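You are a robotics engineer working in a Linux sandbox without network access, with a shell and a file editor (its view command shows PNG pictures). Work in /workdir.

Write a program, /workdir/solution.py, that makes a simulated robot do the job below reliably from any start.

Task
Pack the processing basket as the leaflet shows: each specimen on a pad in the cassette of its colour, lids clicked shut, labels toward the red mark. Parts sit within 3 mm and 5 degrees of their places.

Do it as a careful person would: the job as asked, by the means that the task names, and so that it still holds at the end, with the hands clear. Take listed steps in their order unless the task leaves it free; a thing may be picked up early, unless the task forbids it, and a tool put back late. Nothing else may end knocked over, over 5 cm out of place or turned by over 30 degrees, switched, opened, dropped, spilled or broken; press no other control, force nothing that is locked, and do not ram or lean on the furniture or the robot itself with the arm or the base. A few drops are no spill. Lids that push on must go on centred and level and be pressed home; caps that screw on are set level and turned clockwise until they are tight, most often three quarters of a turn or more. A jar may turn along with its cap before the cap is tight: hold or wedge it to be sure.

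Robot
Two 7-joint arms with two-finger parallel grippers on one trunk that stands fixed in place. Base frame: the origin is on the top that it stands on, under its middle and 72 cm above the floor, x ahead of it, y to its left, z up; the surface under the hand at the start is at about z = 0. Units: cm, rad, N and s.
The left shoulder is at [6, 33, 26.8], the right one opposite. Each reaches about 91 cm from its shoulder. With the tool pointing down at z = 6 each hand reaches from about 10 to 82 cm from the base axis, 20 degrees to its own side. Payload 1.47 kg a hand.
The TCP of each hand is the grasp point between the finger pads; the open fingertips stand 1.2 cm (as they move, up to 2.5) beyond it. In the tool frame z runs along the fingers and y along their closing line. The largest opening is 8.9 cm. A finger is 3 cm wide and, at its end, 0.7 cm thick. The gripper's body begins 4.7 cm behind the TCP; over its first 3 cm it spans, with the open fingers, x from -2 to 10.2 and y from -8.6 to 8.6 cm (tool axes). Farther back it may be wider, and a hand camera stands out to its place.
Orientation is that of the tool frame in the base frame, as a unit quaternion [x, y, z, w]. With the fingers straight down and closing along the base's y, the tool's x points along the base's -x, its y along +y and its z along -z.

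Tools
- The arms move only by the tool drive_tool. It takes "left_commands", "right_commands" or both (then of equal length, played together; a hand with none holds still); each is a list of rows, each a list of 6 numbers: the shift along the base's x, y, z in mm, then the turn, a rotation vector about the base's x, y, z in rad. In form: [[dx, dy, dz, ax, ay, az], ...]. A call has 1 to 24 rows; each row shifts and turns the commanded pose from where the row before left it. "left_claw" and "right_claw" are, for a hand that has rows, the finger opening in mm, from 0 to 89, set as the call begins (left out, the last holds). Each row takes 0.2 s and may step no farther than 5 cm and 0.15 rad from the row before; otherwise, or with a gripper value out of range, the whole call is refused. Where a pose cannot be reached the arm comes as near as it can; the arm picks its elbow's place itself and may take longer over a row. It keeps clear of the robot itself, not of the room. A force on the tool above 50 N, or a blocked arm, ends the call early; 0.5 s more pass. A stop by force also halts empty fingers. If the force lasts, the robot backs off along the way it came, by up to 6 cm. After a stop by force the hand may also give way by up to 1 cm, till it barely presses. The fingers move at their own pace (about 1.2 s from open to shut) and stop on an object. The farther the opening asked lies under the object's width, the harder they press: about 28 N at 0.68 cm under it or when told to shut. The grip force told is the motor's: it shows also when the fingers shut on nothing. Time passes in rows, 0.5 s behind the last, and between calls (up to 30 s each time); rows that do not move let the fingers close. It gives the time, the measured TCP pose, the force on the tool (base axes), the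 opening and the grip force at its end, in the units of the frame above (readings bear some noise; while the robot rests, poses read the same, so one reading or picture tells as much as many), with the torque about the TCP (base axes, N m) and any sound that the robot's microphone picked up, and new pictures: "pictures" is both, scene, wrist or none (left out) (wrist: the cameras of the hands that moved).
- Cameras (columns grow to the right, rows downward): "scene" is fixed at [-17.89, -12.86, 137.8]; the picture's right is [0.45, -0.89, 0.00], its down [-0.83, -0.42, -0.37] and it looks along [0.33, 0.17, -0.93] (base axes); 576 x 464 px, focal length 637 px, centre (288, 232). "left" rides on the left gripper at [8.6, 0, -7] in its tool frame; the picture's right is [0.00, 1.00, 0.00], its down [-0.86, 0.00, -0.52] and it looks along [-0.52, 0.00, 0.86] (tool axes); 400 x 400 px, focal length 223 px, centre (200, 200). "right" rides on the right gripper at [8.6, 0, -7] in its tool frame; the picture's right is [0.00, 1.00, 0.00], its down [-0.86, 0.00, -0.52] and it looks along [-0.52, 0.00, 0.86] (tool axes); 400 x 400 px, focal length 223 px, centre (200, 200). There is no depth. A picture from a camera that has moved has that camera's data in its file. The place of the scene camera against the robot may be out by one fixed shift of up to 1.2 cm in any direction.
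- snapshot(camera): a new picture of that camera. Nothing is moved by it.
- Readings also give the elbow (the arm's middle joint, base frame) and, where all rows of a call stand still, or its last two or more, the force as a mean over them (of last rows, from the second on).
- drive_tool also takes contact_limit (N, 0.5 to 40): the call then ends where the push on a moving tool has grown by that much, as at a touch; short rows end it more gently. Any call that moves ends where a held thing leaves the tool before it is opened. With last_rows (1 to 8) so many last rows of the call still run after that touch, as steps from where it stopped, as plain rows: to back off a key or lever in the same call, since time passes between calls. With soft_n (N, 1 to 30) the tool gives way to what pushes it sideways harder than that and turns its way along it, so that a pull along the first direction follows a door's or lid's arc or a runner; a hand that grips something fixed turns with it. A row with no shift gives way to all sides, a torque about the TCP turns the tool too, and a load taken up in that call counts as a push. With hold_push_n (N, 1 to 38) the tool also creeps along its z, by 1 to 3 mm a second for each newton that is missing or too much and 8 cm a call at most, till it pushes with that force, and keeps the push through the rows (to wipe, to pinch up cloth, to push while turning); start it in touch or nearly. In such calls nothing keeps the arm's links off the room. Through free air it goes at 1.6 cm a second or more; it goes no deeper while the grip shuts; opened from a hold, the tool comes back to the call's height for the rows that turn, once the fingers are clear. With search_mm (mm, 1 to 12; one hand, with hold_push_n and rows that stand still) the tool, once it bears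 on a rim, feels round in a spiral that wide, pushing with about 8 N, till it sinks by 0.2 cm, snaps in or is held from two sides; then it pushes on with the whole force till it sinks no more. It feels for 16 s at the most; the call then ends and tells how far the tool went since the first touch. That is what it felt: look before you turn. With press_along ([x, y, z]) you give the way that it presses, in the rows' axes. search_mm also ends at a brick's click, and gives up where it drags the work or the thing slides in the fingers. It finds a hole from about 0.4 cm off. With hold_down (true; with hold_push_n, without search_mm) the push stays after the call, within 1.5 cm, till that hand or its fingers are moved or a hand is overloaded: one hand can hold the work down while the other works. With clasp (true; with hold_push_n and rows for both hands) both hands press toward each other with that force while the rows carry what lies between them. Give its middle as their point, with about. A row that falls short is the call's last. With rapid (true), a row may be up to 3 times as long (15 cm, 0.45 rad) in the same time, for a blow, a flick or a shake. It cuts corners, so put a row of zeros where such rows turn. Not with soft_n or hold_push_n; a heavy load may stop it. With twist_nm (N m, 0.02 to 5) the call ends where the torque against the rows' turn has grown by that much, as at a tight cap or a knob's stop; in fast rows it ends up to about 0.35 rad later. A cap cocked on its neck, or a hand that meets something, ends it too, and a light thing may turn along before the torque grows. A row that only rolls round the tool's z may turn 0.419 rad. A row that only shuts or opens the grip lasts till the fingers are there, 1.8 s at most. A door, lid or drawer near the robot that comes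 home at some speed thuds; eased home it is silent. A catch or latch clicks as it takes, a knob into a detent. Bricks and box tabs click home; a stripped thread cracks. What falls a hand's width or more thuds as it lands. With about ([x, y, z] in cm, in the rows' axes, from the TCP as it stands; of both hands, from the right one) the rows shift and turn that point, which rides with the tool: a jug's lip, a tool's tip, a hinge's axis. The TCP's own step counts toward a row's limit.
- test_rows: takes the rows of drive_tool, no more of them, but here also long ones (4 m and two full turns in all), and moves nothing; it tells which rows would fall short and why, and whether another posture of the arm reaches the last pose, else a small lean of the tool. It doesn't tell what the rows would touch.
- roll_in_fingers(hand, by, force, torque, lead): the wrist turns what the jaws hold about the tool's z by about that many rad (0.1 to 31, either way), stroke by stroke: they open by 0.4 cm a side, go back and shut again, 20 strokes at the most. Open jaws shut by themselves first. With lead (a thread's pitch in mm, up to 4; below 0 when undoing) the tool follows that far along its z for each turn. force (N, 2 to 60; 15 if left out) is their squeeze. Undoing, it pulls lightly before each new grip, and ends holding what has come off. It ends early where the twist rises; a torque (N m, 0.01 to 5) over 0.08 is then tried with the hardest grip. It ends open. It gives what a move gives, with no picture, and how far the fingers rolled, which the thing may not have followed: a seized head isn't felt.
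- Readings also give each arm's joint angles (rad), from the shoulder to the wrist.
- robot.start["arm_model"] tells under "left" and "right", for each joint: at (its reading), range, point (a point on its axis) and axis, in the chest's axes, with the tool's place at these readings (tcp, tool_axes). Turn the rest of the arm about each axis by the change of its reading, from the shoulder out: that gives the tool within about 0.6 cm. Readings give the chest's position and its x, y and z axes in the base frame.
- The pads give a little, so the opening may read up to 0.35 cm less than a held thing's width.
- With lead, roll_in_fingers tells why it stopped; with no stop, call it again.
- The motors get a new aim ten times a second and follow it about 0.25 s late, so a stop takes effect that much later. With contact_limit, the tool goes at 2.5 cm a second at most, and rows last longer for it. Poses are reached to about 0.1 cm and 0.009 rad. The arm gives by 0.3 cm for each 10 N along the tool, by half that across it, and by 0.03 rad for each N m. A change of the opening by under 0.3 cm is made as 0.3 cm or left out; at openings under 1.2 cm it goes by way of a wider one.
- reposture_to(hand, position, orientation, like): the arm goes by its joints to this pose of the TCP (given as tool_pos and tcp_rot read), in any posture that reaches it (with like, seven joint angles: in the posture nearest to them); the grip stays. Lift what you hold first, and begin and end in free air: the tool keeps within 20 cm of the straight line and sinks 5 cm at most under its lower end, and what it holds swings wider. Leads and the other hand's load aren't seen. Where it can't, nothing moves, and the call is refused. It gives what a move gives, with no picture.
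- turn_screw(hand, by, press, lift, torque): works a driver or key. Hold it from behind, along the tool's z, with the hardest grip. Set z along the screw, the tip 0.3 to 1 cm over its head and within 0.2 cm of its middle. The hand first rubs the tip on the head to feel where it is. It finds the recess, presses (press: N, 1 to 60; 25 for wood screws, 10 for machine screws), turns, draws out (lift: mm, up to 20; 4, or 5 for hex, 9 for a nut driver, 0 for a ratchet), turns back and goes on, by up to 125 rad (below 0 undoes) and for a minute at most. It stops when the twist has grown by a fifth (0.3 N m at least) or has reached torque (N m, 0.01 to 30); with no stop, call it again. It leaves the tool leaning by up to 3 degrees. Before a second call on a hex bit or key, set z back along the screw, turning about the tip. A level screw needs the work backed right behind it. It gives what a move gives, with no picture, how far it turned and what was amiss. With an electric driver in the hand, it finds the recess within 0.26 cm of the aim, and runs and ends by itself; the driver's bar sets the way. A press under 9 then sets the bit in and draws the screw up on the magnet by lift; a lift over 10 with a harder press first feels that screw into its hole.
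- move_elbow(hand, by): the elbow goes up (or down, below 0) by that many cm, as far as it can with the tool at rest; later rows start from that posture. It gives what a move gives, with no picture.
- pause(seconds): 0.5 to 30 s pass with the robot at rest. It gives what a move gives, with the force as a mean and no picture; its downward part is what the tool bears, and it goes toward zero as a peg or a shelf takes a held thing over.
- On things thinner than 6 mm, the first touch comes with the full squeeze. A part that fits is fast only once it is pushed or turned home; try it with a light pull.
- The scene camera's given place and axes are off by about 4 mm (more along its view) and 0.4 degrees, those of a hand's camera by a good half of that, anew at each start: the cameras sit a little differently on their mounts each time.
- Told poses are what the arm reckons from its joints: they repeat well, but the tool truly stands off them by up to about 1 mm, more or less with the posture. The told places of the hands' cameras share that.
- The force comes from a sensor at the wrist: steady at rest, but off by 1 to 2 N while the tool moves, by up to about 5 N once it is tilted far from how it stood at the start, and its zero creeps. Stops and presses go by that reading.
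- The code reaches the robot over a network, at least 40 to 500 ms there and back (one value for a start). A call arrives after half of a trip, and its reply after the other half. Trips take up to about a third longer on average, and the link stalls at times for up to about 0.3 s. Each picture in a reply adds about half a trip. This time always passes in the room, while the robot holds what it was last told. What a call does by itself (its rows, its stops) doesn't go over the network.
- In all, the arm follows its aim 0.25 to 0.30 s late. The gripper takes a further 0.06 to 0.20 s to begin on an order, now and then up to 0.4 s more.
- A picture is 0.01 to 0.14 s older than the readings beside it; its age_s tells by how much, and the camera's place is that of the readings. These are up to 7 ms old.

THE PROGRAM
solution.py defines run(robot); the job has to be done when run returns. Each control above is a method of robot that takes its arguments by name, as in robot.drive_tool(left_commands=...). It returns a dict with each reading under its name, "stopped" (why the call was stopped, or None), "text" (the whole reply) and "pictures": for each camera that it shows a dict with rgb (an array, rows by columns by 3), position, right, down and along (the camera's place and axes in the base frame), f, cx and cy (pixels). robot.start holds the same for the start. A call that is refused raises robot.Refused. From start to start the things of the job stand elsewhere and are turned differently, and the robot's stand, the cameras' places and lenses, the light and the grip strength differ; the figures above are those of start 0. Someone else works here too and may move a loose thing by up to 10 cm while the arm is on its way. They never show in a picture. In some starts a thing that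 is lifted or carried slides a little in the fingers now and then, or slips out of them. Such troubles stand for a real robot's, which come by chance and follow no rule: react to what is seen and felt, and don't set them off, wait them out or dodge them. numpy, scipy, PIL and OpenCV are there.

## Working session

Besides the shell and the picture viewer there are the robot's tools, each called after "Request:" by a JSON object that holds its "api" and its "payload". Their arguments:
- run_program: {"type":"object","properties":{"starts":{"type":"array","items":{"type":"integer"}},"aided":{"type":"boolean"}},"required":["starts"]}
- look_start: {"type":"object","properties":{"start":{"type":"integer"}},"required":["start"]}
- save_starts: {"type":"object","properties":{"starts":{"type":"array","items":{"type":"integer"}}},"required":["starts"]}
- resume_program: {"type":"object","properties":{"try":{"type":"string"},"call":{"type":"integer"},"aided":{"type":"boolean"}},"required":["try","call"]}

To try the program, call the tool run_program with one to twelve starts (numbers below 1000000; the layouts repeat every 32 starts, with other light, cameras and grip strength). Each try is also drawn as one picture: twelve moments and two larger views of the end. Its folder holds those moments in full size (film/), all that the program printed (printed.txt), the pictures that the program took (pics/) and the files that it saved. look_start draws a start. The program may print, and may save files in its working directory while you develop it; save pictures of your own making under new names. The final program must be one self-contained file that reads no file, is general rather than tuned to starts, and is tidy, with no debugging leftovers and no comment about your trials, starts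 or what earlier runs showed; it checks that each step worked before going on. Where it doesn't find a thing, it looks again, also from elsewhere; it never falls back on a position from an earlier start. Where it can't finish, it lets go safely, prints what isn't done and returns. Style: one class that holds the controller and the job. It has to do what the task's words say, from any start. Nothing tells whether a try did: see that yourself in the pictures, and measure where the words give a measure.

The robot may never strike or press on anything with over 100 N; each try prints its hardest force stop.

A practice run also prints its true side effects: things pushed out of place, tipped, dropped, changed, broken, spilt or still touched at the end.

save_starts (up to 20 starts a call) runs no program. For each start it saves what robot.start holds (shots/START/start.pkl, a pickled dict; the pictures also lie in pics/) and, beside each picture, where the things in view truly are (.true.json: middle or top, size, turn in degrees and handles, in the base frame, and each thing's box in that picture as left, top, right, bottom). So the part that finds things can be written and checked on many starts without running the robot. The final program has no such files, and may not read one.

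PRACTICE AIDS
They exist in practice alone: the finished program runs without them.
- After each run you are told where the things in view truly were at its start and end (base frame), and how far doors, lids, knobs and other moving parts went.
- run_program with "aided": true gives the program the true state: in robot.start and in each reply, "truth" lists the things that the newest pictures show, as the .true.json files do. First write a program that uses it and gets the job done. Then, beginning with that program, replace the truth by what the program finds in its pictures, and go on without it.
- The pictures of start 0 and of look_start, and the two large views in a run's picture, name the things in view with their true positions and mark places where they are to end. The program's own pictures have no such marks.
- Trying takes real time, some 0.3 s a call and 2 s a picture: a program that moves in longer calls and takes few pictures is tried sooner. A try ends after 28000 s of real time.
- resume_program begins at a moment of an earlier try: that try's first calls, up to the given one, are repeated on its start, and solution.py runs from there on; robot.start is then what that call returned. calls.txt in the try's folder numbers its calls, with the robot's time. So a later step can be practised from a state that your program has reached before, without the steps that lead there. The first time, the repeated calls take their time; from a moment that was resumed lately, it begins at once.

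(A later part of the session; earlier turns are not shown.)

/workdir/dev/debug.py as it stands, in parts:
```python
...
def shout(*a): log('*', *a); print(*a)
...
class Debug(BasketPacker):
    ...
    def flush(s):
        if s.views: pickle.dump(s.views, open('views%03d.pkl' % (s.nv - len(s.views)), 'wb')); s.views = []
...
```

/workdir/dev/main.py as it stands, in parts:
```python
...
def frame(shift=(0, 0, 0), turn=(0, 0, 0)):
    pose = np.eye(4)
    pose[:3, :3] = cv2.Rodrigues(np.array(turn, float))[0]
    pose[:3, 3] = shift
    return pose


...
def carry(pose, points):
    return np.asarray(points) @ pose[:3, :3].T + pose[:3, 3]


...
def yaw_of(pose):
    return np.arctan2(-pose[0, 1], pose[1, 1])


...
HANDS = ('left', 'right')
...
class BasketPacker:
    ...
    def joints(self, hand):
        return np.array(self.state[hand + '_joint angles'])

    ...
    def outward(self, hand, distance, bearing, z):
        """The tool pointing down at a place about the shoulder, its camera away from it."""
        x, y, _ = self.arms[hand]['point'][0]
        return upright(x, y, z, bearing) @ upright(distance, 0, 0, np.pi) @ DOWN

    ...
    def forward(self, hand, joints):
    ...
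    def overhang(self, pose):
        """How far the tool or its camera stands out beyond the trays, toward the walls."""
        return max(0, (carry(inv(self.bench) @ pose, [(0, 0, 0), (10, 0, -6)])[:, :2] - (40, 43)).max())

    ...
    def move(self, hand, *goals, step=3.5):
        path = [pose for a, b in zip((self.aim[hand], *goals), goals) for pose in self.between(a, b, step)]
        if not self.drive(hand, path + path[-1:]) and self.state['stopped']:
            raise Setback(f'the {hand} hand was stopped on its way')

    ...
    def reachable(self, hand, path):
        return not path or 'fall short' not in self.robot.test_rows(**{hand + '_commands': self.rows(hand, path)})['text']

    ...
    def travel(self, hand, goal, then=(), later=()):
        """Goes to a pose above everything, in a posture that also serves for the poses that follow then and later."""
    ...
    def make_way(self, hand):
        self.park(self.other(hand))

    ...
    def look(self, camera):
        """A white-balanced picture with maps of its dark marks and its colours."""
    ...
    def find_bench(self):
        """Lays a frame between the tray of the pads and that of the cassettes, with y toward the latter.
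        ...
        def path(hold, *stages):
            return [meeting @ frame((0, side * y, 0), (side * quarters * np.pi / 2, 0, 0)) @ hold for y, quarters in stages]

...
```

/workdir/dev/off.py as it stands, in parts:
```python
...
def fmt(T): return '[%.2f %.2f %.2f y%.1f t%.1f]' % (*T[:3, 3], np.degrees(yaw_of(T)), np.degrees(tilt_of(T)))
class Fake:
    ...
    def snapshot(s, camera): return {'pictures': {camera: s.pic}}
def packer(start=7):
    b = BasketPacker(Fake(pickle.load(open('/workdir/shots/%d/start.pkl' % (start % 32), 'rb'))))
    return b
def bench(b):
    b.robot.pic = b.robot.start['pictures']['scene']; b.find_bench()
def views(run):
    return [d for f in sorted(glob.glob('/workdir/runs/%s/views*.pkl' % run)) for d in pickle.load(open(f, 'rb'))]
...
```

Request:
{"api": "run_program", "payload": {"starts": [39,57,44], "aided": true}}

```text
start 39: the program ran to its end; ended at 1685 s after 757 calls; force stops 0; side effects: none; picture: runs/022_start39/film.png
truly, at the start (base frame, cm): processing basket middle [23.6, 6.6, 3.9], turned -105.0 degrees; upper tier middle [42.6, 33.2, 1.7], turned -90.0 degrees; large cassette middle [32.2, 47.7, 1.3], turned -90.0 degrees; biopsy pad middle [20.9, -11.1, 1.3], turned -90.0 degrees; inked specimen middle [28.8, -27.0, 1.3], turned -90.0 degrees; large cassette middle [21.9, 28.2, 1.3], turned -90.0 degrees; biopsy pad middle [21.0, -19.1, 1.3], turned -90.0 degrees; inked specimen middle [28.7, -11.0, 1.3], turned -90.0 degrees; large cassette middle [21.9, 47.2, 1.3], turned -90.0 degrees; biopsy pad middle [21.0, -27.1, 1.3], turned -90.0 degrees; inked specimen middle [28.9, -35.0, 1.3], turned -90.0 degrees; large cassette middle [21.9, 37.7, 1.3], turned -90.0 degrees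; biopsy pad middle [21.1, -35.1, 1.3], turned -90.0 degrees; inked specimen middle [28.8, -19.0, 1.3], turned -90.0 degrees; basket cover middle [32.3, 33.2, 1.8], turned -90.0 degrees; cassette lid middle [37.0, -11.0, 1.4], turned -90.0 degrees
truly, at the end (base frame, cm): processing basket middle [23.6, 6.6, 3.9], turned -105.0 degrees; upper tier middle [42.6, 33.2, 1.7], turned -90.0 degrees; large cassette middle [24.7, 10.6, 2.7], turned -105.0 degrees; biopsy pad middle [23.3, 2.4, 2.3], turned -105.0 degrees; large cassette middle [22.6, 2.6, 2.7], turned -105.0 degrees; biopsy pad middle [21.0, -19.1, 1.3], turned -90.0 degrees; inked specimen middle [23.3, 2.1, 2.8], turned -105.0 degrees; large cassette middle [21.9, 47.2, 1.3], turned -90.0 degrees; inked specimen middle [28.9, -35.0, 1.3], turned -90.0 degrees; large cassette middle [21.9, 37.7, 1.3], turned -90.0 degrees; biopsy pad middle [31.5, -23.4, 0.6], turned -113.0 degrees; inked specimen middle [28.7, -19.1, 1.3], turned -90.0 degrees; basket cover middle [32.3, 33.2, 1.8], turned -90.0 degrees; cassette lid middle [35.9, 38.4, 1.1], turned 0.0 degrees; cassette lid middle [23.3, 2.5, 3.5], turned 75.0 degrees; cassette lid middle [32.2, -13.5, 1.0], turned -46.0 degrees
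Stopped, as enough. Not packed: tier, blue cassette, orange cassette, teal pad, teal pad, blue specimen, orange specimen, lid, lid, cover
['4:pad left the fingers', '7:lid lid left the', '7:lid left the fingers']

start 57: the program ran to its end; ended at 693 s after 411 calls; force stops 0; side effects: none; picture: runs/022_start57/film.png
truly, at the start (base frame, cm): processing basket middle [50.2, 21.3, 3.9], turned -113.0 degrees; upper tier middle [77.4, 3.6, 1.7], turned -167.0 degrees; large cassette middle [89.1, 17.1, 1.3], turned -167.0 degrees; biopsy pad middle [33.3, 14.1, 1.3], turned -169.0 degrees; inked specimen middle [19.0, 3.5, 1.3], turned -169.0 degrees; large cassette middle [67.8, 22.6, 1.3], turned -167.0 degrees; biopsy pad middle [25.4, 12.7, 1.3], turned -169.0 degrees; inked specimen middle [34.7, 6.5, 1.3], turned -169.0 degrees; large cassette middle [86.3, 27.0, 1.3], turned -167.0 degrees; biopsy pad middle [17.5, 11.2, 1.3], turned -169.0 degrees; inked specimen middle [11.1, 2.1, 1.3], turned -169.0 degrees; large cassette middle [77.0, 24.8, 1.3], turned -167.0 degrees; biopsy pad middle [9.7, 9.7, 1.3], turned -169.0 degrees; inked specimen middle [26.8, 5.0, 1.3], turned -169.0 degrees; basket cover middle [75.1, 13.7, 1.8], turned -167.0 degrees; cassette lid middle [36.2, -1.7, 1.4], turned -169.0 degrees
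truly, at the end (base frame, cm): processing basket middle [50.2, 21.3, 3.9], turned -113.0 degrees; upper tier middle [77.4, 3.6, 1.7], turned -167.0 degrees; large cassette middle [51.8, 25.0, 2.7], turned -113.0 degrees; large cassette middle [48.7, 17.5, 2.7], turned -113.0 degrees; biopsy pad middle [49.3, 17.3, 2.3], turned -113.0 degrees; inked specimen middle [49.3, 17.3, 2.8], turned -113.0 degrees; large cassette middle [86.3, 27.0, 1.3], turned -167.0 degrees; biopsy pad middle [17.5, 11.2, 1.3], turned -169.0 degrees; inked specimen middle [11.1, 2.1, 1.3], turned -169.0 degrees; large cassette middle [77.0, 24.8, 1.3], turned -167.0 degrees; biopsy pad middle [9.7, 9.7, 1.3], turned -169.0 degrees; inked specimen middle [26.8, 5.0, 1.3], turned -169.0 degrees; basket cover middle [75.1, 13.7, 1.8], turned -167.0 degrees; cassette lid middle [52.4, 24.8, 3.5], turned -113.0 degrees; cassette lid middle [28.3, -3.2, 1.4], turned -169.0 degrees; cassette lid middle [20.5, -4.6, 1.4], turned -169.0 degrees
Stopped, as the right hand was stopped on its way. Not packed: lid, tier, blue cassette, orange cassette, teal pad, teal pad, blue specimen, orange specimen, lid, lid, cover
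['flip hand was stopped', 'flip hand was stopped', 'flip hand was stopped', 'flip hand was stopped', '8:lid hand was stopped', '8:lid hand was stopped', '8:lid hand was stopped', '8:lid hand was stopped', '8:lid hand was stopped', '8:lid hand was stopped', '8:lid hand was stopped', '8:lid hand was stopped', '8:lid hand was stopped', '8:lid hand was stopped', '8:lid hand was stopped', '8:lid hand was stopped']

start 44: the program ran to its end; ended at 863 s after 491 calls; force stops 0; side effects: pressed on wall south with the arm or base; picture: runs/022_start44/film.png
truly, at the start (base frame, cm): processing basket middle [23.8, -5.5, 3.9], turned 8.0 degrees; upper tier middle [45.3, 16.9, 1.7], turned -91.0 degrees; large cassette middle [40.4, 33.5, 1.3], turned 89.0 degrees; biopsy pad middle [23.7, -26.9, 1.3], turned -91.0 degrees; inked specimen middle [31.1, -43.0, 1.3], turned -91.0 degrees; large cassette middle [24.5, 12.3, 1.3], turned -91.0 degrees; biopsy pad middle [23.5, -34.8, 1.3], turned -91.0 degrees; inked specimen middle [31.5, -27.0, 1.3], turned -91.0 degrees; large cassette middle [30.3, 33.6, 1.3], turned 86.0 degrees; biopsy pad middle [23.3, -42.8, 1.3], turned -91.0 degrees; inked specimen middle [30.9, -51.0, 1.3], turned -91.0 degrees; large cassette middle [24.7, 21.8, 1.3], turned -91.0 degrees; biopsy pad middle [23.1, -50.8, 1.3], turned -91.0 degrees; inked specimen middle [31.3, -35.0, 1.3], turned -91.0 degrees; basket cover middle [35.0, 17.1, 1.8], turned -91.0 degrees; cassette lid middle [39.8, -27.2, 1.4], turned -91.0 degrees
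truly, at the end (base frame, cm): processing basket middle [23.8, -5.5, 3.9], turned 8.0 degrees; upper tier middle [45.3, 16.9, 1.7], turned -91.0 degrees; large cassette middle [19.8, -6.1, 2.7], turned 8.0 degrees; biopsy pad middle [23.7, -26.9, 1.3], turned -91.0 degrees; large cassette middle [27.9, -4.9, 2.7], turned 8.0 degrees; biopsy pad middle [23.5, -34.9, 1.3], turned -91.0 degrees; inked specimen middle [28.1, -4.3, 2.8], turned 8.0 degrees; large cassette middle [30.3, 33.6, 1.3], turned 86.0 degrees; biopsy pad middle [27.9, -4.3, 2.3], turned 8.0 degrees; inked specimen middle [30.9, -51.0, 1.3], turned -91.0 degrees; large cassette middle [24.7, 21.8, 1.3], turned -91.0 degrees; inked specimen middle [31.3, -35.0, 1.3], turned -91.0 degrees; basket cover middle [35.0, 17.1, 1.8], turned -91.0 degrees; cassette lid middle [39.8, -27.2, 1.4], turned -91.0 degrees; cassette lid middle [39.6, -35.2, 1.4], turned -91.0 degrees; cassette lid middle [27.8, -4.3, 3.5], turned -172.0 degrees
Stopped, as enough. Not packed: tier, blue cassette, orange cassette, teal pad, teal pad, blue specimen, orange specimen, lid, lid, cover
['flip hand was stopped', 'flip hand was stopped', 'flip hand was stopped']
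```

```bash
cd /workdir; cat /tmp/fp.txt | head -40; for s in 44 57; do echo "--- $s"; grep -B2 "SETBACK" runs/022_start$s/log.txt | cut -c1-250 | head -28; done
```

```text
019_start9 121 None 3
019_start7 120 None 3
019_start4 99 None 6
019_start3 117 None 3
019_start25 154 None 6
019_start22 111 None 3
019_start21 104 None 3
019_start17 137 None 3
019_start12 120 None 3
017_start29 51 None 3
--- 44
  #47 drive left t 80.1 [38.77, 12.76, 26.85] F [0.3, 0.3, 0.0] w 5.2 16.6 q [ 1.1 -0.7 -0.8  2.6  0.4  0.8 -3. ]  stopped in row 9 (left hand): the arm was blocked (forearm on something outside) 
  #48 drive left t 81.6 [39.06, 12.84, 26.83] F [0.6, 0.1, 0.1] w 5.2 16.8 q [ 1.1 -0.7 -0.8  2.6  0.4  0.8 -3. ]  stopped in row 2 (left hand): the arm was blocked (forearm on something outside) 
* SETBACK #48 v15 flip the left hand was stopped on its way
--
  #108 drive left t 187.8 [38.54, 12.56, 27.29] F [0.4, 0.5, 0.0] w 5.2 16.2 q [ 1.1 -0.7 -0.8  2.6  0.4  0.8 -3.1]  stopped in row 9 (left hand): the arm was blocked (forearm on something outside) 
  #109 drive left t 188.7 [38.71, 12.69, 27.11] F [0.3, 0.3, 0.0] w 5.2 16.1 q [ 1.1 -0.7 -0.8  2.6  0.4  0.8 -3.1]  stopped in row 2 (left hand): the arm was blocked (forearm on something outside) 
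* SETBACK #109 v26 flip the left hand was stopped on its way
--
  #437 drive left t 767.2 [38.57, 11.68, 26.61] F [-0.3, 0.1, -0.6] w 7.43 0.2 q [ 1.1 -0.7 -0.8  2.6  0.4  0.7 -3.1]  stopped in row 9 (left hand): the arm was blocked (forearm on something outside) 
  #438 drive left t 768.0 [38.76, 11.84, 26.53] F [-0.2, 0.1, -0.5] w 7.43 0.2 q [ 1.1 -0.7 -0.8  2.6  0.4  0.7 -3.1]  stopped in row 2 (left hand): the arm was blocked (forearm on something outside) 
* SETBACK #439 v78 flip the left hand was stopped on its way
--- 57
  #38 drive left t 89.6 [87.91, 16.69, 2.75] F [-0.3, -0.1, -0.5] w 7.48 27.0 q [ 0.3  1.5 -0.1  0.4 -0.3  0.7  0.7]   
  #44 repos right t 100.5 [33.66, -20.33, 29.32] F [0.4, 0.5, 0.0] w 8.87 0.0 q [ 0.3 -0.6  0.1  2.4  0.   1.4 -0. ]  stopped (right hand): the arm was blocked 
* SETBACK #44 v14 flip the right hand was stopped on its way
--
  #110 drive left t 212.9 [67.82, 22.43, 3.37] F [0.0, 0.2, 0.4] w 5.2 27.7 q [ 0.2  0.8  0.   1.5 -0.   0.9 -1.2]   
  #114 repos right t 220.8 [33.99, -19.72, 29.21] F [0.4, 0.2, -0.1] w 8.87 0.0 q [ 0.4 -0.6  0.1  2.4  0.   1.3 -0. ]  stopped (right hand): the arm was blocked (forearm on something outside) 
* SETBACK #114 v25 flip the right hand was stopped on its way
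--
  #276 drive left t 460.7 [36.11, -1.8, 3.52] F [0.0, 0.4, 0.1] w 5.2 27.3 q [ 0.8  0.3  0.   2.3 -0.   0.6  2.6]   
  #280 repos right t 469.7 [34.31, -19.37, 29.2] F [0.6, 0.5, 0.0] w 8.87 0.1 q [ 0.4 -0.6  0.1  2.4  0.   1.3 -0. ]  stopped (right hand): the arm was blocked (forearm on something outside) 
* SETBACK #280 v58 flip the right hand was stopped on its way
--
  #339 drive left t 565.4 [28.32, -3.23, 3.48] F [0.2, -0.1, -0.2] w 5.2 27.2 q [ 0.7  0.2  0.4  2.4 -0.2  0.5  2.9]   
  #345 repos right t 575.4 [33.36, -20.76, 29.49] F [0.5, 0.0, -0.3] w 8.87 0.1 q [ 0.4 -0.6  0.   2.4  0.   1.4 -0. ]  stopped (right hand): the arm was blocked 
* SETBACK #345 v67 flip the right hand was stopped on its way
--
== 8:lid None #352 t=589.8 real=1153
  #355 repos right t 597.5 [33.59, -20.74, 29.57] F [0.3, 0.4, 0.4] w 8.87 0.0 q [ 0.3 -0.6  0.1  2.4  0.   1.4 -0.1]  stopped (right hand): the arm was blocked (forearm on something outside) 
* SETBACK #355 v67 8:lid the right hand was stopped on its way
--
*   v68 examine 8:lid [28.29 -3.28 1.09 y-169.5 t0.2] -> [28.38 -3.18 1.10 y-169.4 t0.0]  err [-24.02 -27.98  -2.1 ] yaw -56.4 tilt 0 9s
  #360 repos right t 607.0 [29.98, -9.58, 17.7] F [0.3, 0.4, 0.5] w 8.87 0.2 q [ 0.7 -0.4  0.1  2.6  0.1  1.  -1.8]  stopped (right hand): the arm was blocked (forearm on something outside) 
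* SETBACK #360 v69 8:lid the right hand was stopped on its way
--
*   v70 examine 8:lid [28.38 -3.18 1.10 y-169.4 t0.0] -> [28.37 -3.18 1.10 y-169.4 t0.0]  err [-24.03 -27.98  -2.1 ] yaw -56.4 tilt 0 8s
  #365 repos right t 614.5 [32.58, -10.69, 19.47] F [0.6, 0.3, 0.4] w 8.87 0.0 q [ 0.7 -0.4 -0.   2.5 -0.   1.  -1.9]  stopped (right hand): the arm was blocked (forearm on something outside) 
* SETBACK #365 v71 8:lid the right hand was stopped on its way
--
```

```bash
cd /workdir; grep "^\*\|^==\|left the tool" runs/022_start39/log.txt | sed 's/ q \[[^]]*\]//' | cut -c1-190 | head -70
```

```text
== flip cassette 30
*   v18 spots flip 8 ['[40.91 -0.01 0.00 y-92.0 t0.0]'] 13s
*   set aside #73 flip [40.91 0.03 0.81 y88.1 t0.3] 
== 1:cassette yellow #73 t=159.5 real=301
*   v22 examine 1:cassette [40.91 0.03 0.81 y88.1 t0.3] -> [40.84 -0.07 -0.22 y-91.4 t11.1] UPTURNED err [ 0.03 -0.11 -0.29] yaw 0.6 tilt 180 44s
*   v23 spots 1:cassette 2 ['[41.04 8.59 0.00 y-92.0 t0.0]'] 7s
*   v27 spots 1:cassette 8 ['[39.53 1.32 0.00 y-92.0 t0.0]'] 16s
*   set aside #130 1:cassette [39.55 1.35 0.68 y87.7 t0.1] 
== flip cassette 162
*   v38 spots flip 8 ['[40.86 0.11 0.00 y-92.0 t0.0]'] 14s
*   set aside #213 flip [40.86 0.09 0.16 y88.2 t0.2] 
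== 2:cassette green #213 t=474.6 real=957
*   v42 examine 2:cassette [40.86 0.09 0.16 y88.2 t0.2] -> [40.88 0.10 0.00 y87.8 t0.0] UPTURNED err [ 0.08 -0.1  -0.05] yaw -0.2 tilt 180 55s
*   v45 spots 2:cassette 5 ['[39.55 1.51 0.00 y-92.0 t0.0]'] 13s
*   set aside #269 2:cassette [39.53 1.55 0.16 y88.1 t0.2] 
== 3:pad teal #302 t=672.4 real=1337
== 4:pad teal #344 t=748.4 real=1473
  #362 repos right t 782.2 [33.44, -21.25, 13.85] F [0.4, 0.0, 0.3] w 3.91 0.1 thud stopped (right hand): the held thing left the tool 
* SETBACK #363 v59 4:pad the pad left the fingers
*   v60 examine 4:pad [33.45 -21.26 11.34 y55.1 t0.3] -> [31.77 -23.66 0.93 y-114.0 t14.5]  err [ 0.02 -0.05 -0.08] yaw -0.0 tilt 165 22s
*   v61 spots 4:pad 8 ['[40.31 -1.40 0.00 y-89.8 t0.0]'] 6s
*   close_on failed #383 4:pad (78/88)
*   v65 examine 4:pad [31.86 -23.69 0.91 y-114.2 t13.3] -> [31.75 -23.65 0.96 y-114.0 t14.2]  err [ 0.   -0.04 -0.04] yaw -0.0 tilt 165 13s
*   close_on failed #396 4:pad (76/88)
*   v69 examine 4:pad [31.84 -23.67 0.94 y-114.3 t12.6] -> [31.77 -23.64 0.91 y-114.0 t14.4]  err [ 0.02 -0.03 -0.1 ] yaw -0.0 tilt 165 12s
*   hover #403 4:pad right (0, -1) cost 4.6 [31.62 -24.09 13.31 y-23.4 t3.5] [ 0.3 -0.6 -0.   2.9 -0.   0.8 -2.4] 11s
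*   close_on failed #411 4:pad (84/88)
*   v73 examine 4:pad [31.82 -23.67 0.90 y-114.3 t13.2] -> [31.70 -23.58 0.00 y-113.3 t0.0]  err [ 0.   -0.08 -0.4 ] yaw 0.7 tilt 180 12s
*   close_on failed #424 4:pad (82/88)
*   v77 examine 4:pad [31.75 -23.58 0.00 y-113.9 t0.0] -> [31.70 -23.57 0.00 y-113.4 t0.0]  err [ 0.   -0.07 -0.4 ] yaw 0.6 tilt 180 9s
*   hover #431 4:pad right (0, 1) cost 4.0 [30.14 -22.89 13.00 y-23.4 t0.0] [ 0.4 -0.6 -0.   2.9 -0.   0.9 -2.3] 14s
*   close_on failed #437 4:pad (82/88)
*   v81 examine 4:pad [31.78 -23.60 0.00 y-113.6 t0.0] -> [31.73 -23.57 0.00 y-113.3 t0.0]  err [ 0.03 -0.07 -0.4 ] yaw 0.7 tilt 180 13s
*   hover #445 4:pad right (1, 0) cost 4.5 [31.73 -23.57 13.00 y-113.3 t0.0] [ 0.4 -0.6  0.   2.8  0.   0.9 -0.8] 19s
*   close_on failed #451 4:pad (81/88)
*   v85 examine 4:pad [31.62 -23.65 0.40 y-113.7 t0.0] -> [31.70 -23.57 0.40 y-113.3 t0.0]  err [-0.   -0.07  0.  ] yaw 0.7 tilt 180 15s
*   hover #458 4:pad right (1, 1) cost 5.5 [31.22 -24.67 13.00 y-113.3 t0.0] [ 0.3 -0.6  0.   2.9 -0.   0.9 -0.8] 14s
*   close_on failed #465 4:pad (83/88)
== 5:specimen yellow #494 t=1015.1 real=1974
== 6:specimen green #521 t=1059.3 real=2055
*   v103 hold 6:specimen [0.25 -0.00 -0.18 y0.0 t7.3] err [-0.03 -0.03  0.25] yaw -0.5 tilt 0 (16/20)
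== flip lid 549
*   v108 spots flip 7 ['[39.52 1.33 0.00 y-89.8 t0.0]'] 5s
*   set aside #592 flip [39.58 1.29 0.15 y90.2 t0.2] 
== 7:lid None #592 t=1199.8 real=2305
*   v112 examine 7:lid [39.58 1.29 0.15 y90.2 t0.2] -> [39.56 1.29 0.00 y-90.0 t0.0] UPTURNED  150s
  #613 repos left t 1299.1 [39.83, 35.38, 26.4] F [0.1, -0.9, 0.5] w 4.53 0.0 thud stopped (left hand): the held thing left the tool 
* SETBACK #614 v115 7:lid the upturned lid left the fingers
*   v118 examine 7:lid [39.84 35.39 24.03 y46.9 t0.5] -> False  err [ 3.94 -3.01 23.23] yaw 46.9 tilt 180 86s
  #636 repos right t 1389.7 [31.21, 8.0, 13.15] F [-0.5, 0.8, 0.5] w 4.37 0.0  stopped (right hand): the held thing left the tool 
* SETBACK #637 v121 7:lid the lid left the fingers
*   v122 examine 7:lid [31.15 8.02 10.67 y-114.6 t0.2] -> [32.80 7.27 0.00 y-102.1 t0.0]  err [ -3.1  -31.13  -0.8 ] yaw 77.9 tilt 180 10s
== flip lid 676
*   v130 spots flip 7 ['[39.42 1.28 0.00 y-89.8 t0.0]'] 6s
  #710 repos left t 1541.3 [39.31, 10.16, 26.09] F [0.0, -0.7, 0.6] w 5.52 0.1 thud stopped (left hand): the held thing left the tool 
*   set aside #711 flip [39.31 10.18 24.15 y43.9 t0.5] ASTRAY
== 8:lid None #711 t=1543.2 real=2971
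*   v134 examine 8:lid [39.31 10.18 24.15 y43.9 t0.5] -> False   178s
```

View /workdir/runs/022_start44/film.png

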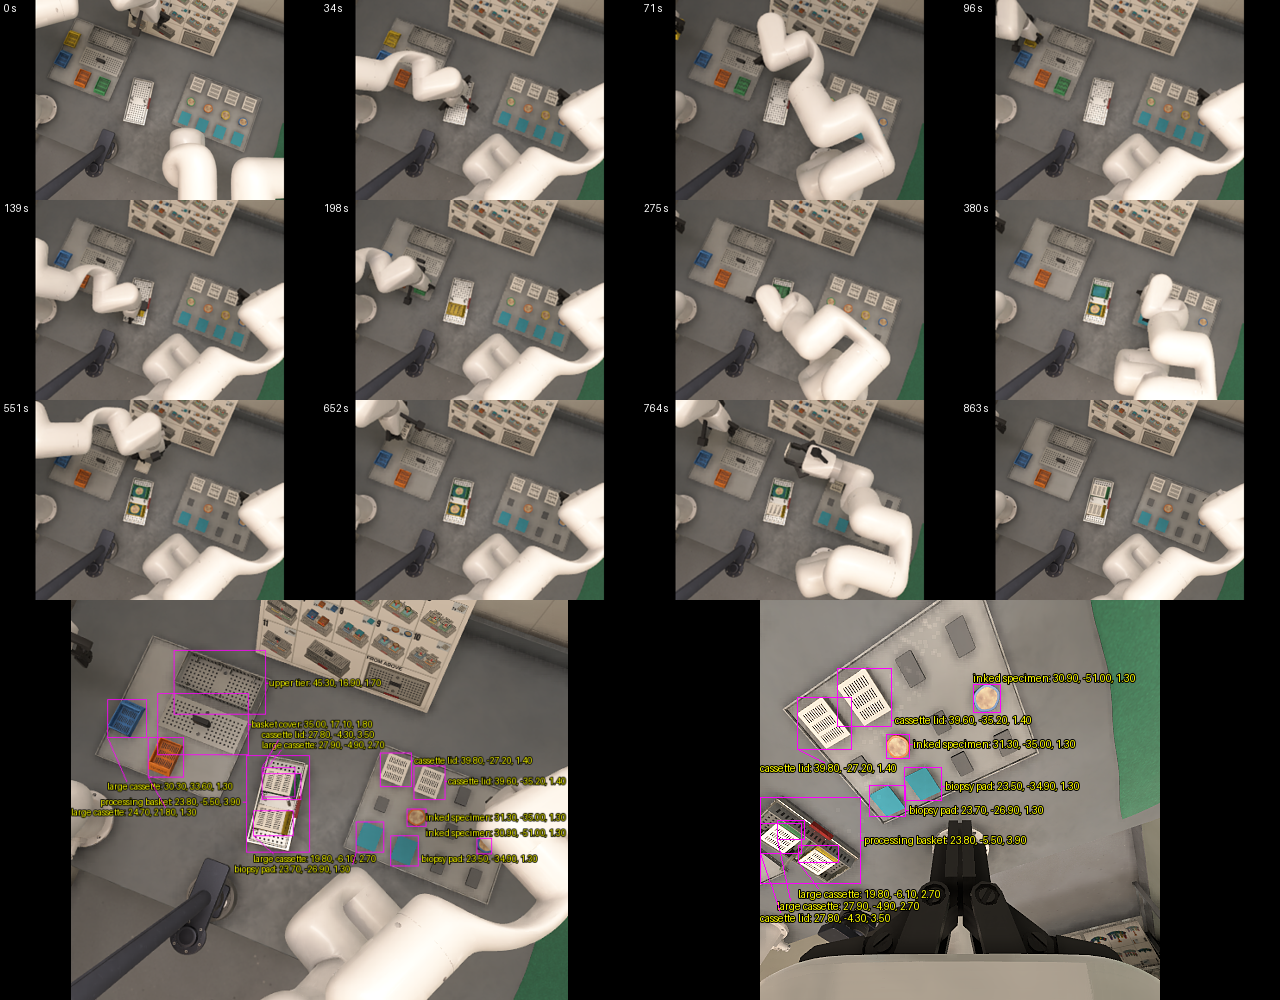

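```bash
cd /workdir; sed -n 38,50p runs/022_start57/calls.txt | cut -c1-260; sed -n 340,358p runs/022_start57/calls.txt | cut -c1-220; python3 - <<'E'
import sys; sys.path.insert(0,'/workdir/dev')
from off import *
b=packer(44); bench(b); print('bench',fmt(b.bench))
T,P,_=b.forward('left',np.array([1.1,-0.7,-0.8,2.6,0.4,0.8,-3.])); print(T[:3,3],T[:3,2]); print(P[3:]); print(carry(inv(b.bench),P[3:]))
b=packer(57); bench(b); print('bench',fmt(b.bench), fmt(views('022_start57')[5]['bench']))
for q in ([0.3,-0.6,0.1,2.4,0,1.4,0],[0.7,-0.4,0.1,2.6,0.1,1,-1.8]):
    T,P,_=b.forward('right',np.array(q)); print(T[:3,3]); print(P[3:])
for h,side in (('left',1),('right',-1)):
    print(h,[(round(x,1),round(float(b.overhang(b.outward(h,26,side*x,30))),1)) for x in np.arange(0.5,-0.6,-0.1)])
E
```

```text
38 89.6 s drive_tool
39 91.5 s drive_tool
40 93.2 s drive_tool
41 94.7 s reposture_to
42 97.0 s reposture_to
43 98.4 s reposture_to
44 100.5 s reposture_to
45 103.6 s reposture_to
46 105.9 s reposture_to
47 107.3 s reposture_to
48 108.8 s reposture_to
49 108.9 s test_rows
50 114.4 s drive_tool
340 567.1 s drive_tool
341 568.4 s drive_tool
342 570.1 s reposture_to
343 571.8 s reposture_to
344 574.2 s reposture_to
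345 575.4 s reposture_to
346 579.4 s reposture_to
347 579.5 s test_rows
348 583.6 s drive_tool
349 585.9 s drive_tool
350 587.0 s drive_tool
351 588.3 s drive_tool
352 589.8 s drive_tool
353 591.5 s drive_tool
354 595.5 s reposture_to
355 597.5 s reposture_to
356 600.8 s reposture_to
357 600.9 s snapshot
358 602.4 s reposture_to
bench [25.48 -5.34 0.00 y-3.7 t0.0]
[38.14 12.17 26.82] [-0.01 -0.73 -0.68]
[[ 2.06 49.04 51.58]
 [30.87 30.86 43.09]
 [30.87 30.86 43.09]
 [38.32 23.14 37.02]]
[[-26.84  52.77  51.58]
 [  3.07  36.47  43.09]
 [  3.07  36.47  43.09]
 [ 10.99  29.24  37.02]]
bench [55.46 18.97 0.00 y-78.9 t0.0] [53.03 18.86 0.00 y-78.9 t0.0]
[ 32.9  -22.06  28.56]
[[ -5.85 -36.11  53.93]
 [ 26.73 -23.01  53.61]
 [ 26.73 -23.01  53.61]
 [ 33.43 -20.93  43.48]]
[27.46 -9.42 16.81]
[[  0.6  -36.84  55.82]
 [ 23.62 -14.28  41.88]
 [ 23.62 -14.28  41.88]
 [ 28.54  -9.28  31.75]]
left [(np.float64(0.5), 0.0), (np.float64(0.4), 0.0), (np.float64(0.3), 0.0), (np.float64(0.2), 0.0), (np.float64(0.1), 0.0), (np.float64(0.0), 0.0), (np.float64(-0.1), 0.0), (np.float64(-0.2), 0.0), (np.float64(-0.3), 0.0), (np.float64(-0.4), 0.0), (np.float64(-0.5), 0.0)]
right [(np.float64(0.5), 24.5), (np.float64(0.4), 21.6), (np.float64(0.3), 18.5), (np.float64(0.2), 15.3), (np.float64(0.1), 11.9), (np.float64(0.0), 8.4), (np.float64(-0.1), 4.8), (np.float64(-0.2), 1.3), (np.float64(-0.3), 0.0), (np.float64(-0.4), 0.0), (np.float64(-0.5), 0.0)]
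```

View /workdir/runs/022_start57/film.png

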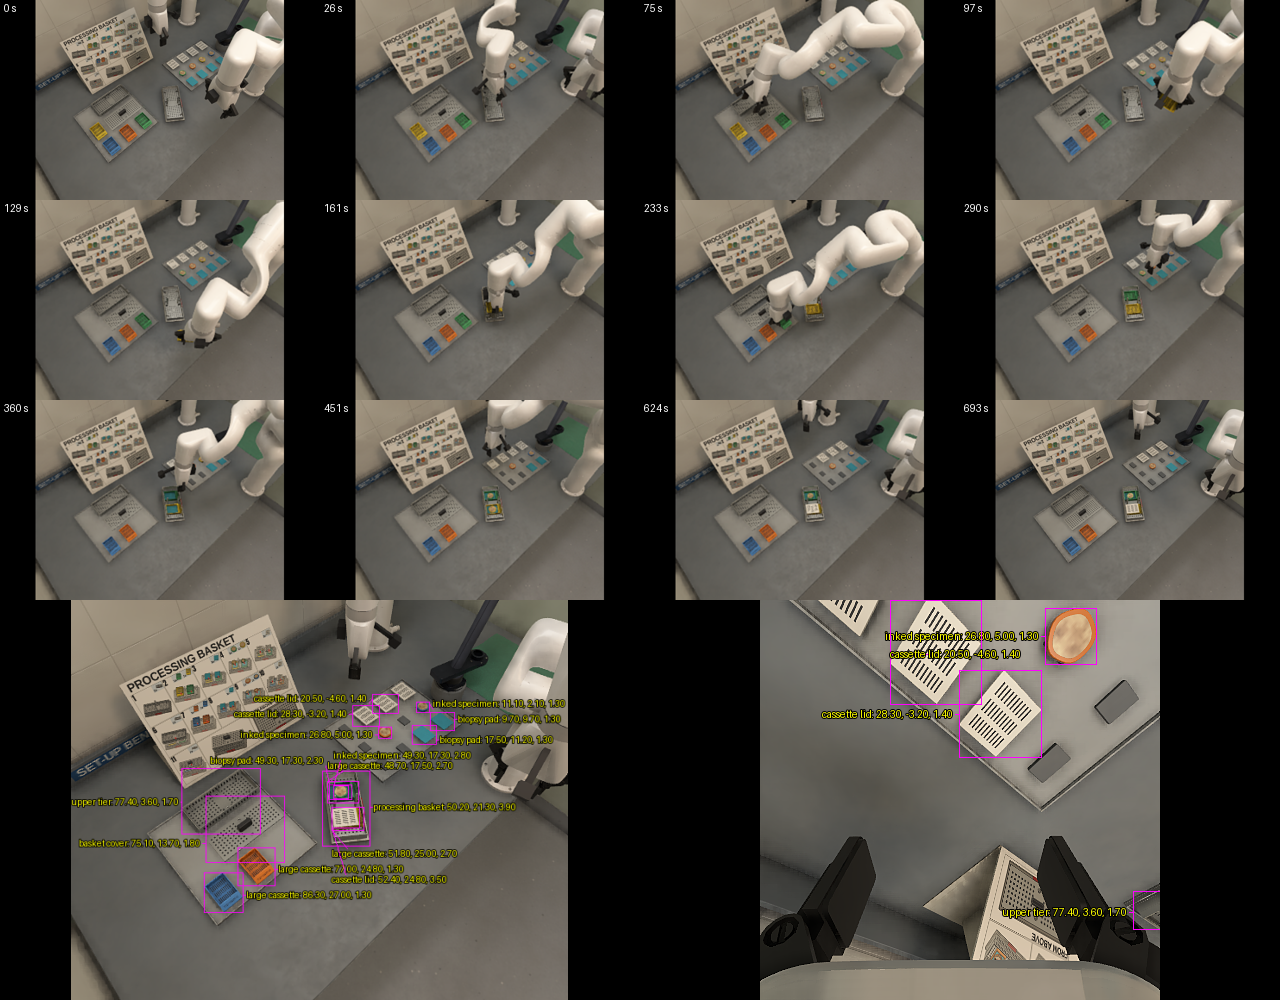

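```bash
cd /workdir; cat > dev/exp2.py <<'E'

def run(robot):
    d = Debug(robot)
    try:
        d.find_bench(); print(fmt(d.bench), [np.round(d.joints(h), 2) for h in HANDS])
        turned = abs(yaw_of(d.bench)) > 0.8
        hand = 'left' if turned else 'right'
        d.make_way(hand)
        d.travel(hand, d.outward(hand, 36, -0.4 if turned else 0.4, 32))
        k = 0
        for at, target in ((((38, 12, 45), (0, -38, 55)), ((45, 8, 45), (45, -38, 60)), ((30, 12, 45), (0, -38, 55))) if turned else (((40, -10, 45), (10, 55, 55)), ((44, -10, 45), (75, 20, 60)))):
            z = np.subtract(target, at) / norm(np.subtract(target, at)); y = np.cross(z, (0, 0, 1)); y /= norm(y)
            T = frame(at); T[:3, :3] = np.c_[np.cross(y, z), y, z]; T = T @ frame(turn=(0, 0.25, 0))
            if d.reachable(hand, [T]): d.move(hand, T)
            else: print('no', k)
            cv2.imwrite('w%d.png' % k, d.robot.snapshot(camera=hand)['pictures'][hand]['rgb'][..., ::-1]); d.look(hand); k += 1
    except Exception: shout(traceback.format_exc()[-700:])
    d.flush()
E
cat dev/main.py dev/debug.py dev/exp2.py > solution.py
```

```text
(no output)
```

Request:
{"api": "run_program", "payload": {"starts": [57,44], "aided": true}}

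```text
start 57: the program ran to its end; ended at 19 s after 15 calls; force stops 0; side effects: none; picture: runs/023_start57/film.png
truly, at the start (base frame, cm): processing basket middle [50.2, 21.3, 3.9], turned -113.0 degrees; upper tier middle [77.4, 3.6, 1.7], turned -167.0 degrees; large cassette middle [89.1, 17.1, 1.3], turned -167.0 degrees; biopsy pad middle [33.3, 14.1, 1.3], turned -169.0 degrees; inked specimen middle [19.0, 3.5, 1.3], turned -169.0 degrees; large cassette middle [67.8, 22.6, 1.3], turned -167.0 degrees; biopsy pad middle [25.4, 12.7, 1.3], turned -169.0 degrees; inked specimen middle [34.7, 6.5, 1.3], turned -169.0 degrees; large cassette middle [86.3, 27.0, 1.3], turned -167.0 degrees; biopsy pad middle [17.5, 11.2, 1.3], turned -169.0 degrees; inked specimen middle [11.1, 2.1, 1.3], turned -169.0 degrees; large cassette middle [77.0, 24.8, 1.3], turned -167.0 degrees; biopsy pad middle [9.7, 9.7, 1.3], turned -169.0 degrees; inked specimen middle [26.8, 5.0, 1.3], turned -169.0 degrees; basket cover middle [75.1, 13.7, 1.8], turned -167.0 degrees; cassette lid middle [36.2, -1.7, 1.4], turned -169.0 degrees
truly, at the end (base frame, cm): processing basket middle [50.2, 21.3, 3.9], turned -113.0 degrees; upper tier middle [77.4, 3.6, 1.7], turned -167.0 degrees; large cassette middle [89.1, 17.1, 1.3], turned -167.0 degrees; biopsy pad middle [33.3, 14.1, 1.3], turned -169.0 degrees; inked specimen middle [19.0, 3.5, 1.3], turned -169.0 degrees; large cassette middle [67.8, 22.6, 1.3], turned -167.0 degrees; biopsy pad middle [25.4, 12.7, 1.3], turned -169.0 degrees; inked specimen middle [34.7, 6.5, 1.3], turned -169.0 degrees; large cassette middle [86.3, 27.0, 1.3], turned -167.0 degrees; inked specimen middle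 [11.1, 2.1, 1.3], turned -169.0 degrees; large cassette middle [77.0, 24.8, 1.3], turned -167.0 degrees; inked specimen middle [26.8, 5.0, 1.3], turned -169.0 degrees; basket cover middle [75.1, 13.7, 1.8], turned -167.0 degrees; cassette lid middle [36.2, -1.7, 1.4], turned -169.0 degrees; cassette lid middle [28.3, -3.2, 1.4], turned -169.0 degrees; cassette lid middle [20.5, -4.6, 1.4], turned -169.0 degrees
[53.03 18.86 0.00 y-78.9 t0.0] [array([-0.68, -0.31,  0.42,  2.27,  0.14,  1.16,  2.8 ]), array([ 0.45,  0.13,  0.24,  1.76, -0.03,  1.25, -2.44])]

start 44: the program ran to its end; ended at 15 s after 12 calls; force stops 0; side effects: none; picture: runs/023_start44/film.png
truly, at the start (base frame, cm): processing basket middle [23.8, -5.5, 3.9], turned 8.0 degrees; upper tier middle [45.3, 16.9, 1.7], turned -91.0 degrees; large cassette middle [40.4, 33.5, 1.3], turned 89.0 degrees; biopsy pad middle [23.7, -26.9, 1.3], turned -91.0 degrees; inked specimen middle [31.1, -43.0, 1.3], turned -91.0 degrees; large cassette middle [24.5, 12.3, 1.3], turned -91.0 degrees; biopsy pad middle [23.5, -34.8, 1.3], turned -91.0 degrees; inked specimen middle [31.5, -27.0, 1.3], turned -91.0 degrees; large cassette middle [30.3, 33.6, 1.3], turned 86.0 degrees; biopsy pad middle [23.3, -42.8, 1.3], turned -91.0 degrees; inked specimen middle [30.9, -51.0, 1.3], turned -91.0 degrees; large cassette middle [24.7, 21.8, 1.3], turned -91.0 degrees; biopsy pad middle [23.1, -50.8, 1.3], turned -91.0 degrees; inked specimen middle [31.3, -35.0, 1.3], turned -91.0 degrees; basket cover middle [35.0, 17.1, 1.8], turned -91.0 degrees; cassette lid middle [39.8, -27.2, 1.4], turned -91.0 degrees
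truly, at the end (base frame, cm): processing basket middle [23.8, -5.5, 3.9], turned 8.0 degrees; upper tier middle [45.3, 16.9, 1.7], turned -91.0 degrees; large cassette middle [40.4, 33.5, 1.3], turned 89.0 degrees; biopsy pad middle [23.7, -26.9, 1.3], turned -91.0 degrees; inked specimen middle [31.1, -43.0, 1.3], turned -91.0 degrees; large cassette middle [24.5, 12.3, 1.3], turned -91.0 degrees; large cassette middle [30.3, 33.6, 1.3], turned 86.0 degrees; inked specimen middle [30.9, -51.0, 1.3], turned -91.0 degrees; large cassette middle [24.7, 21.8, 1.3], turned -91.0 degrees; biopsy pad middle [23.1, -50.8, 1.3], turned -91.0 degrees; inked specimen middle [31.3, -35.0, 1.3], turned -91.0 degrees; basket cover middle [35.0, 17.1, 1.8], turned -91.0 degrees; cassette lid middle [39.6, -35.2, 1.4], turned -91.0 degrees; cassette lid middle [39.4, -43.2, 1.4], turned -91.0 degrees; cassette lid middle [39.2, -51.2, 1.4], turned -91.0 degrees; cassette tray middle [35.0, 21.6, 0.5], turned -91.0 degrees
[26.68 -2.63 0.00 y-5.0 t0.0] [array([ 0.32,  0.3 ,  0.38,  1.62, -0.12,  1.25, -2.41]), array([-1.21, -0.25, -0.04,  2.23, -0.01,  1.16,  1.9 ])]
```

```bash
cd /workdir; python3 - <<'E'
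import cv2,numpy as np
I=[cv2.resize(cv2.imread('runs/023_start%d/w%d.png'%a),(600,600),interpolation=cv2.INTER_CUBIC) for a in ((57,0),(57,1),(57,2),(44,0),(44,1))]
I.append(I[0]*0)
cv2.imwrite('/tmp/a.png',np.vstack([np.hstack(I[:3]),np.hstack(I[3:])]))
E
```

```text
(no output)
```

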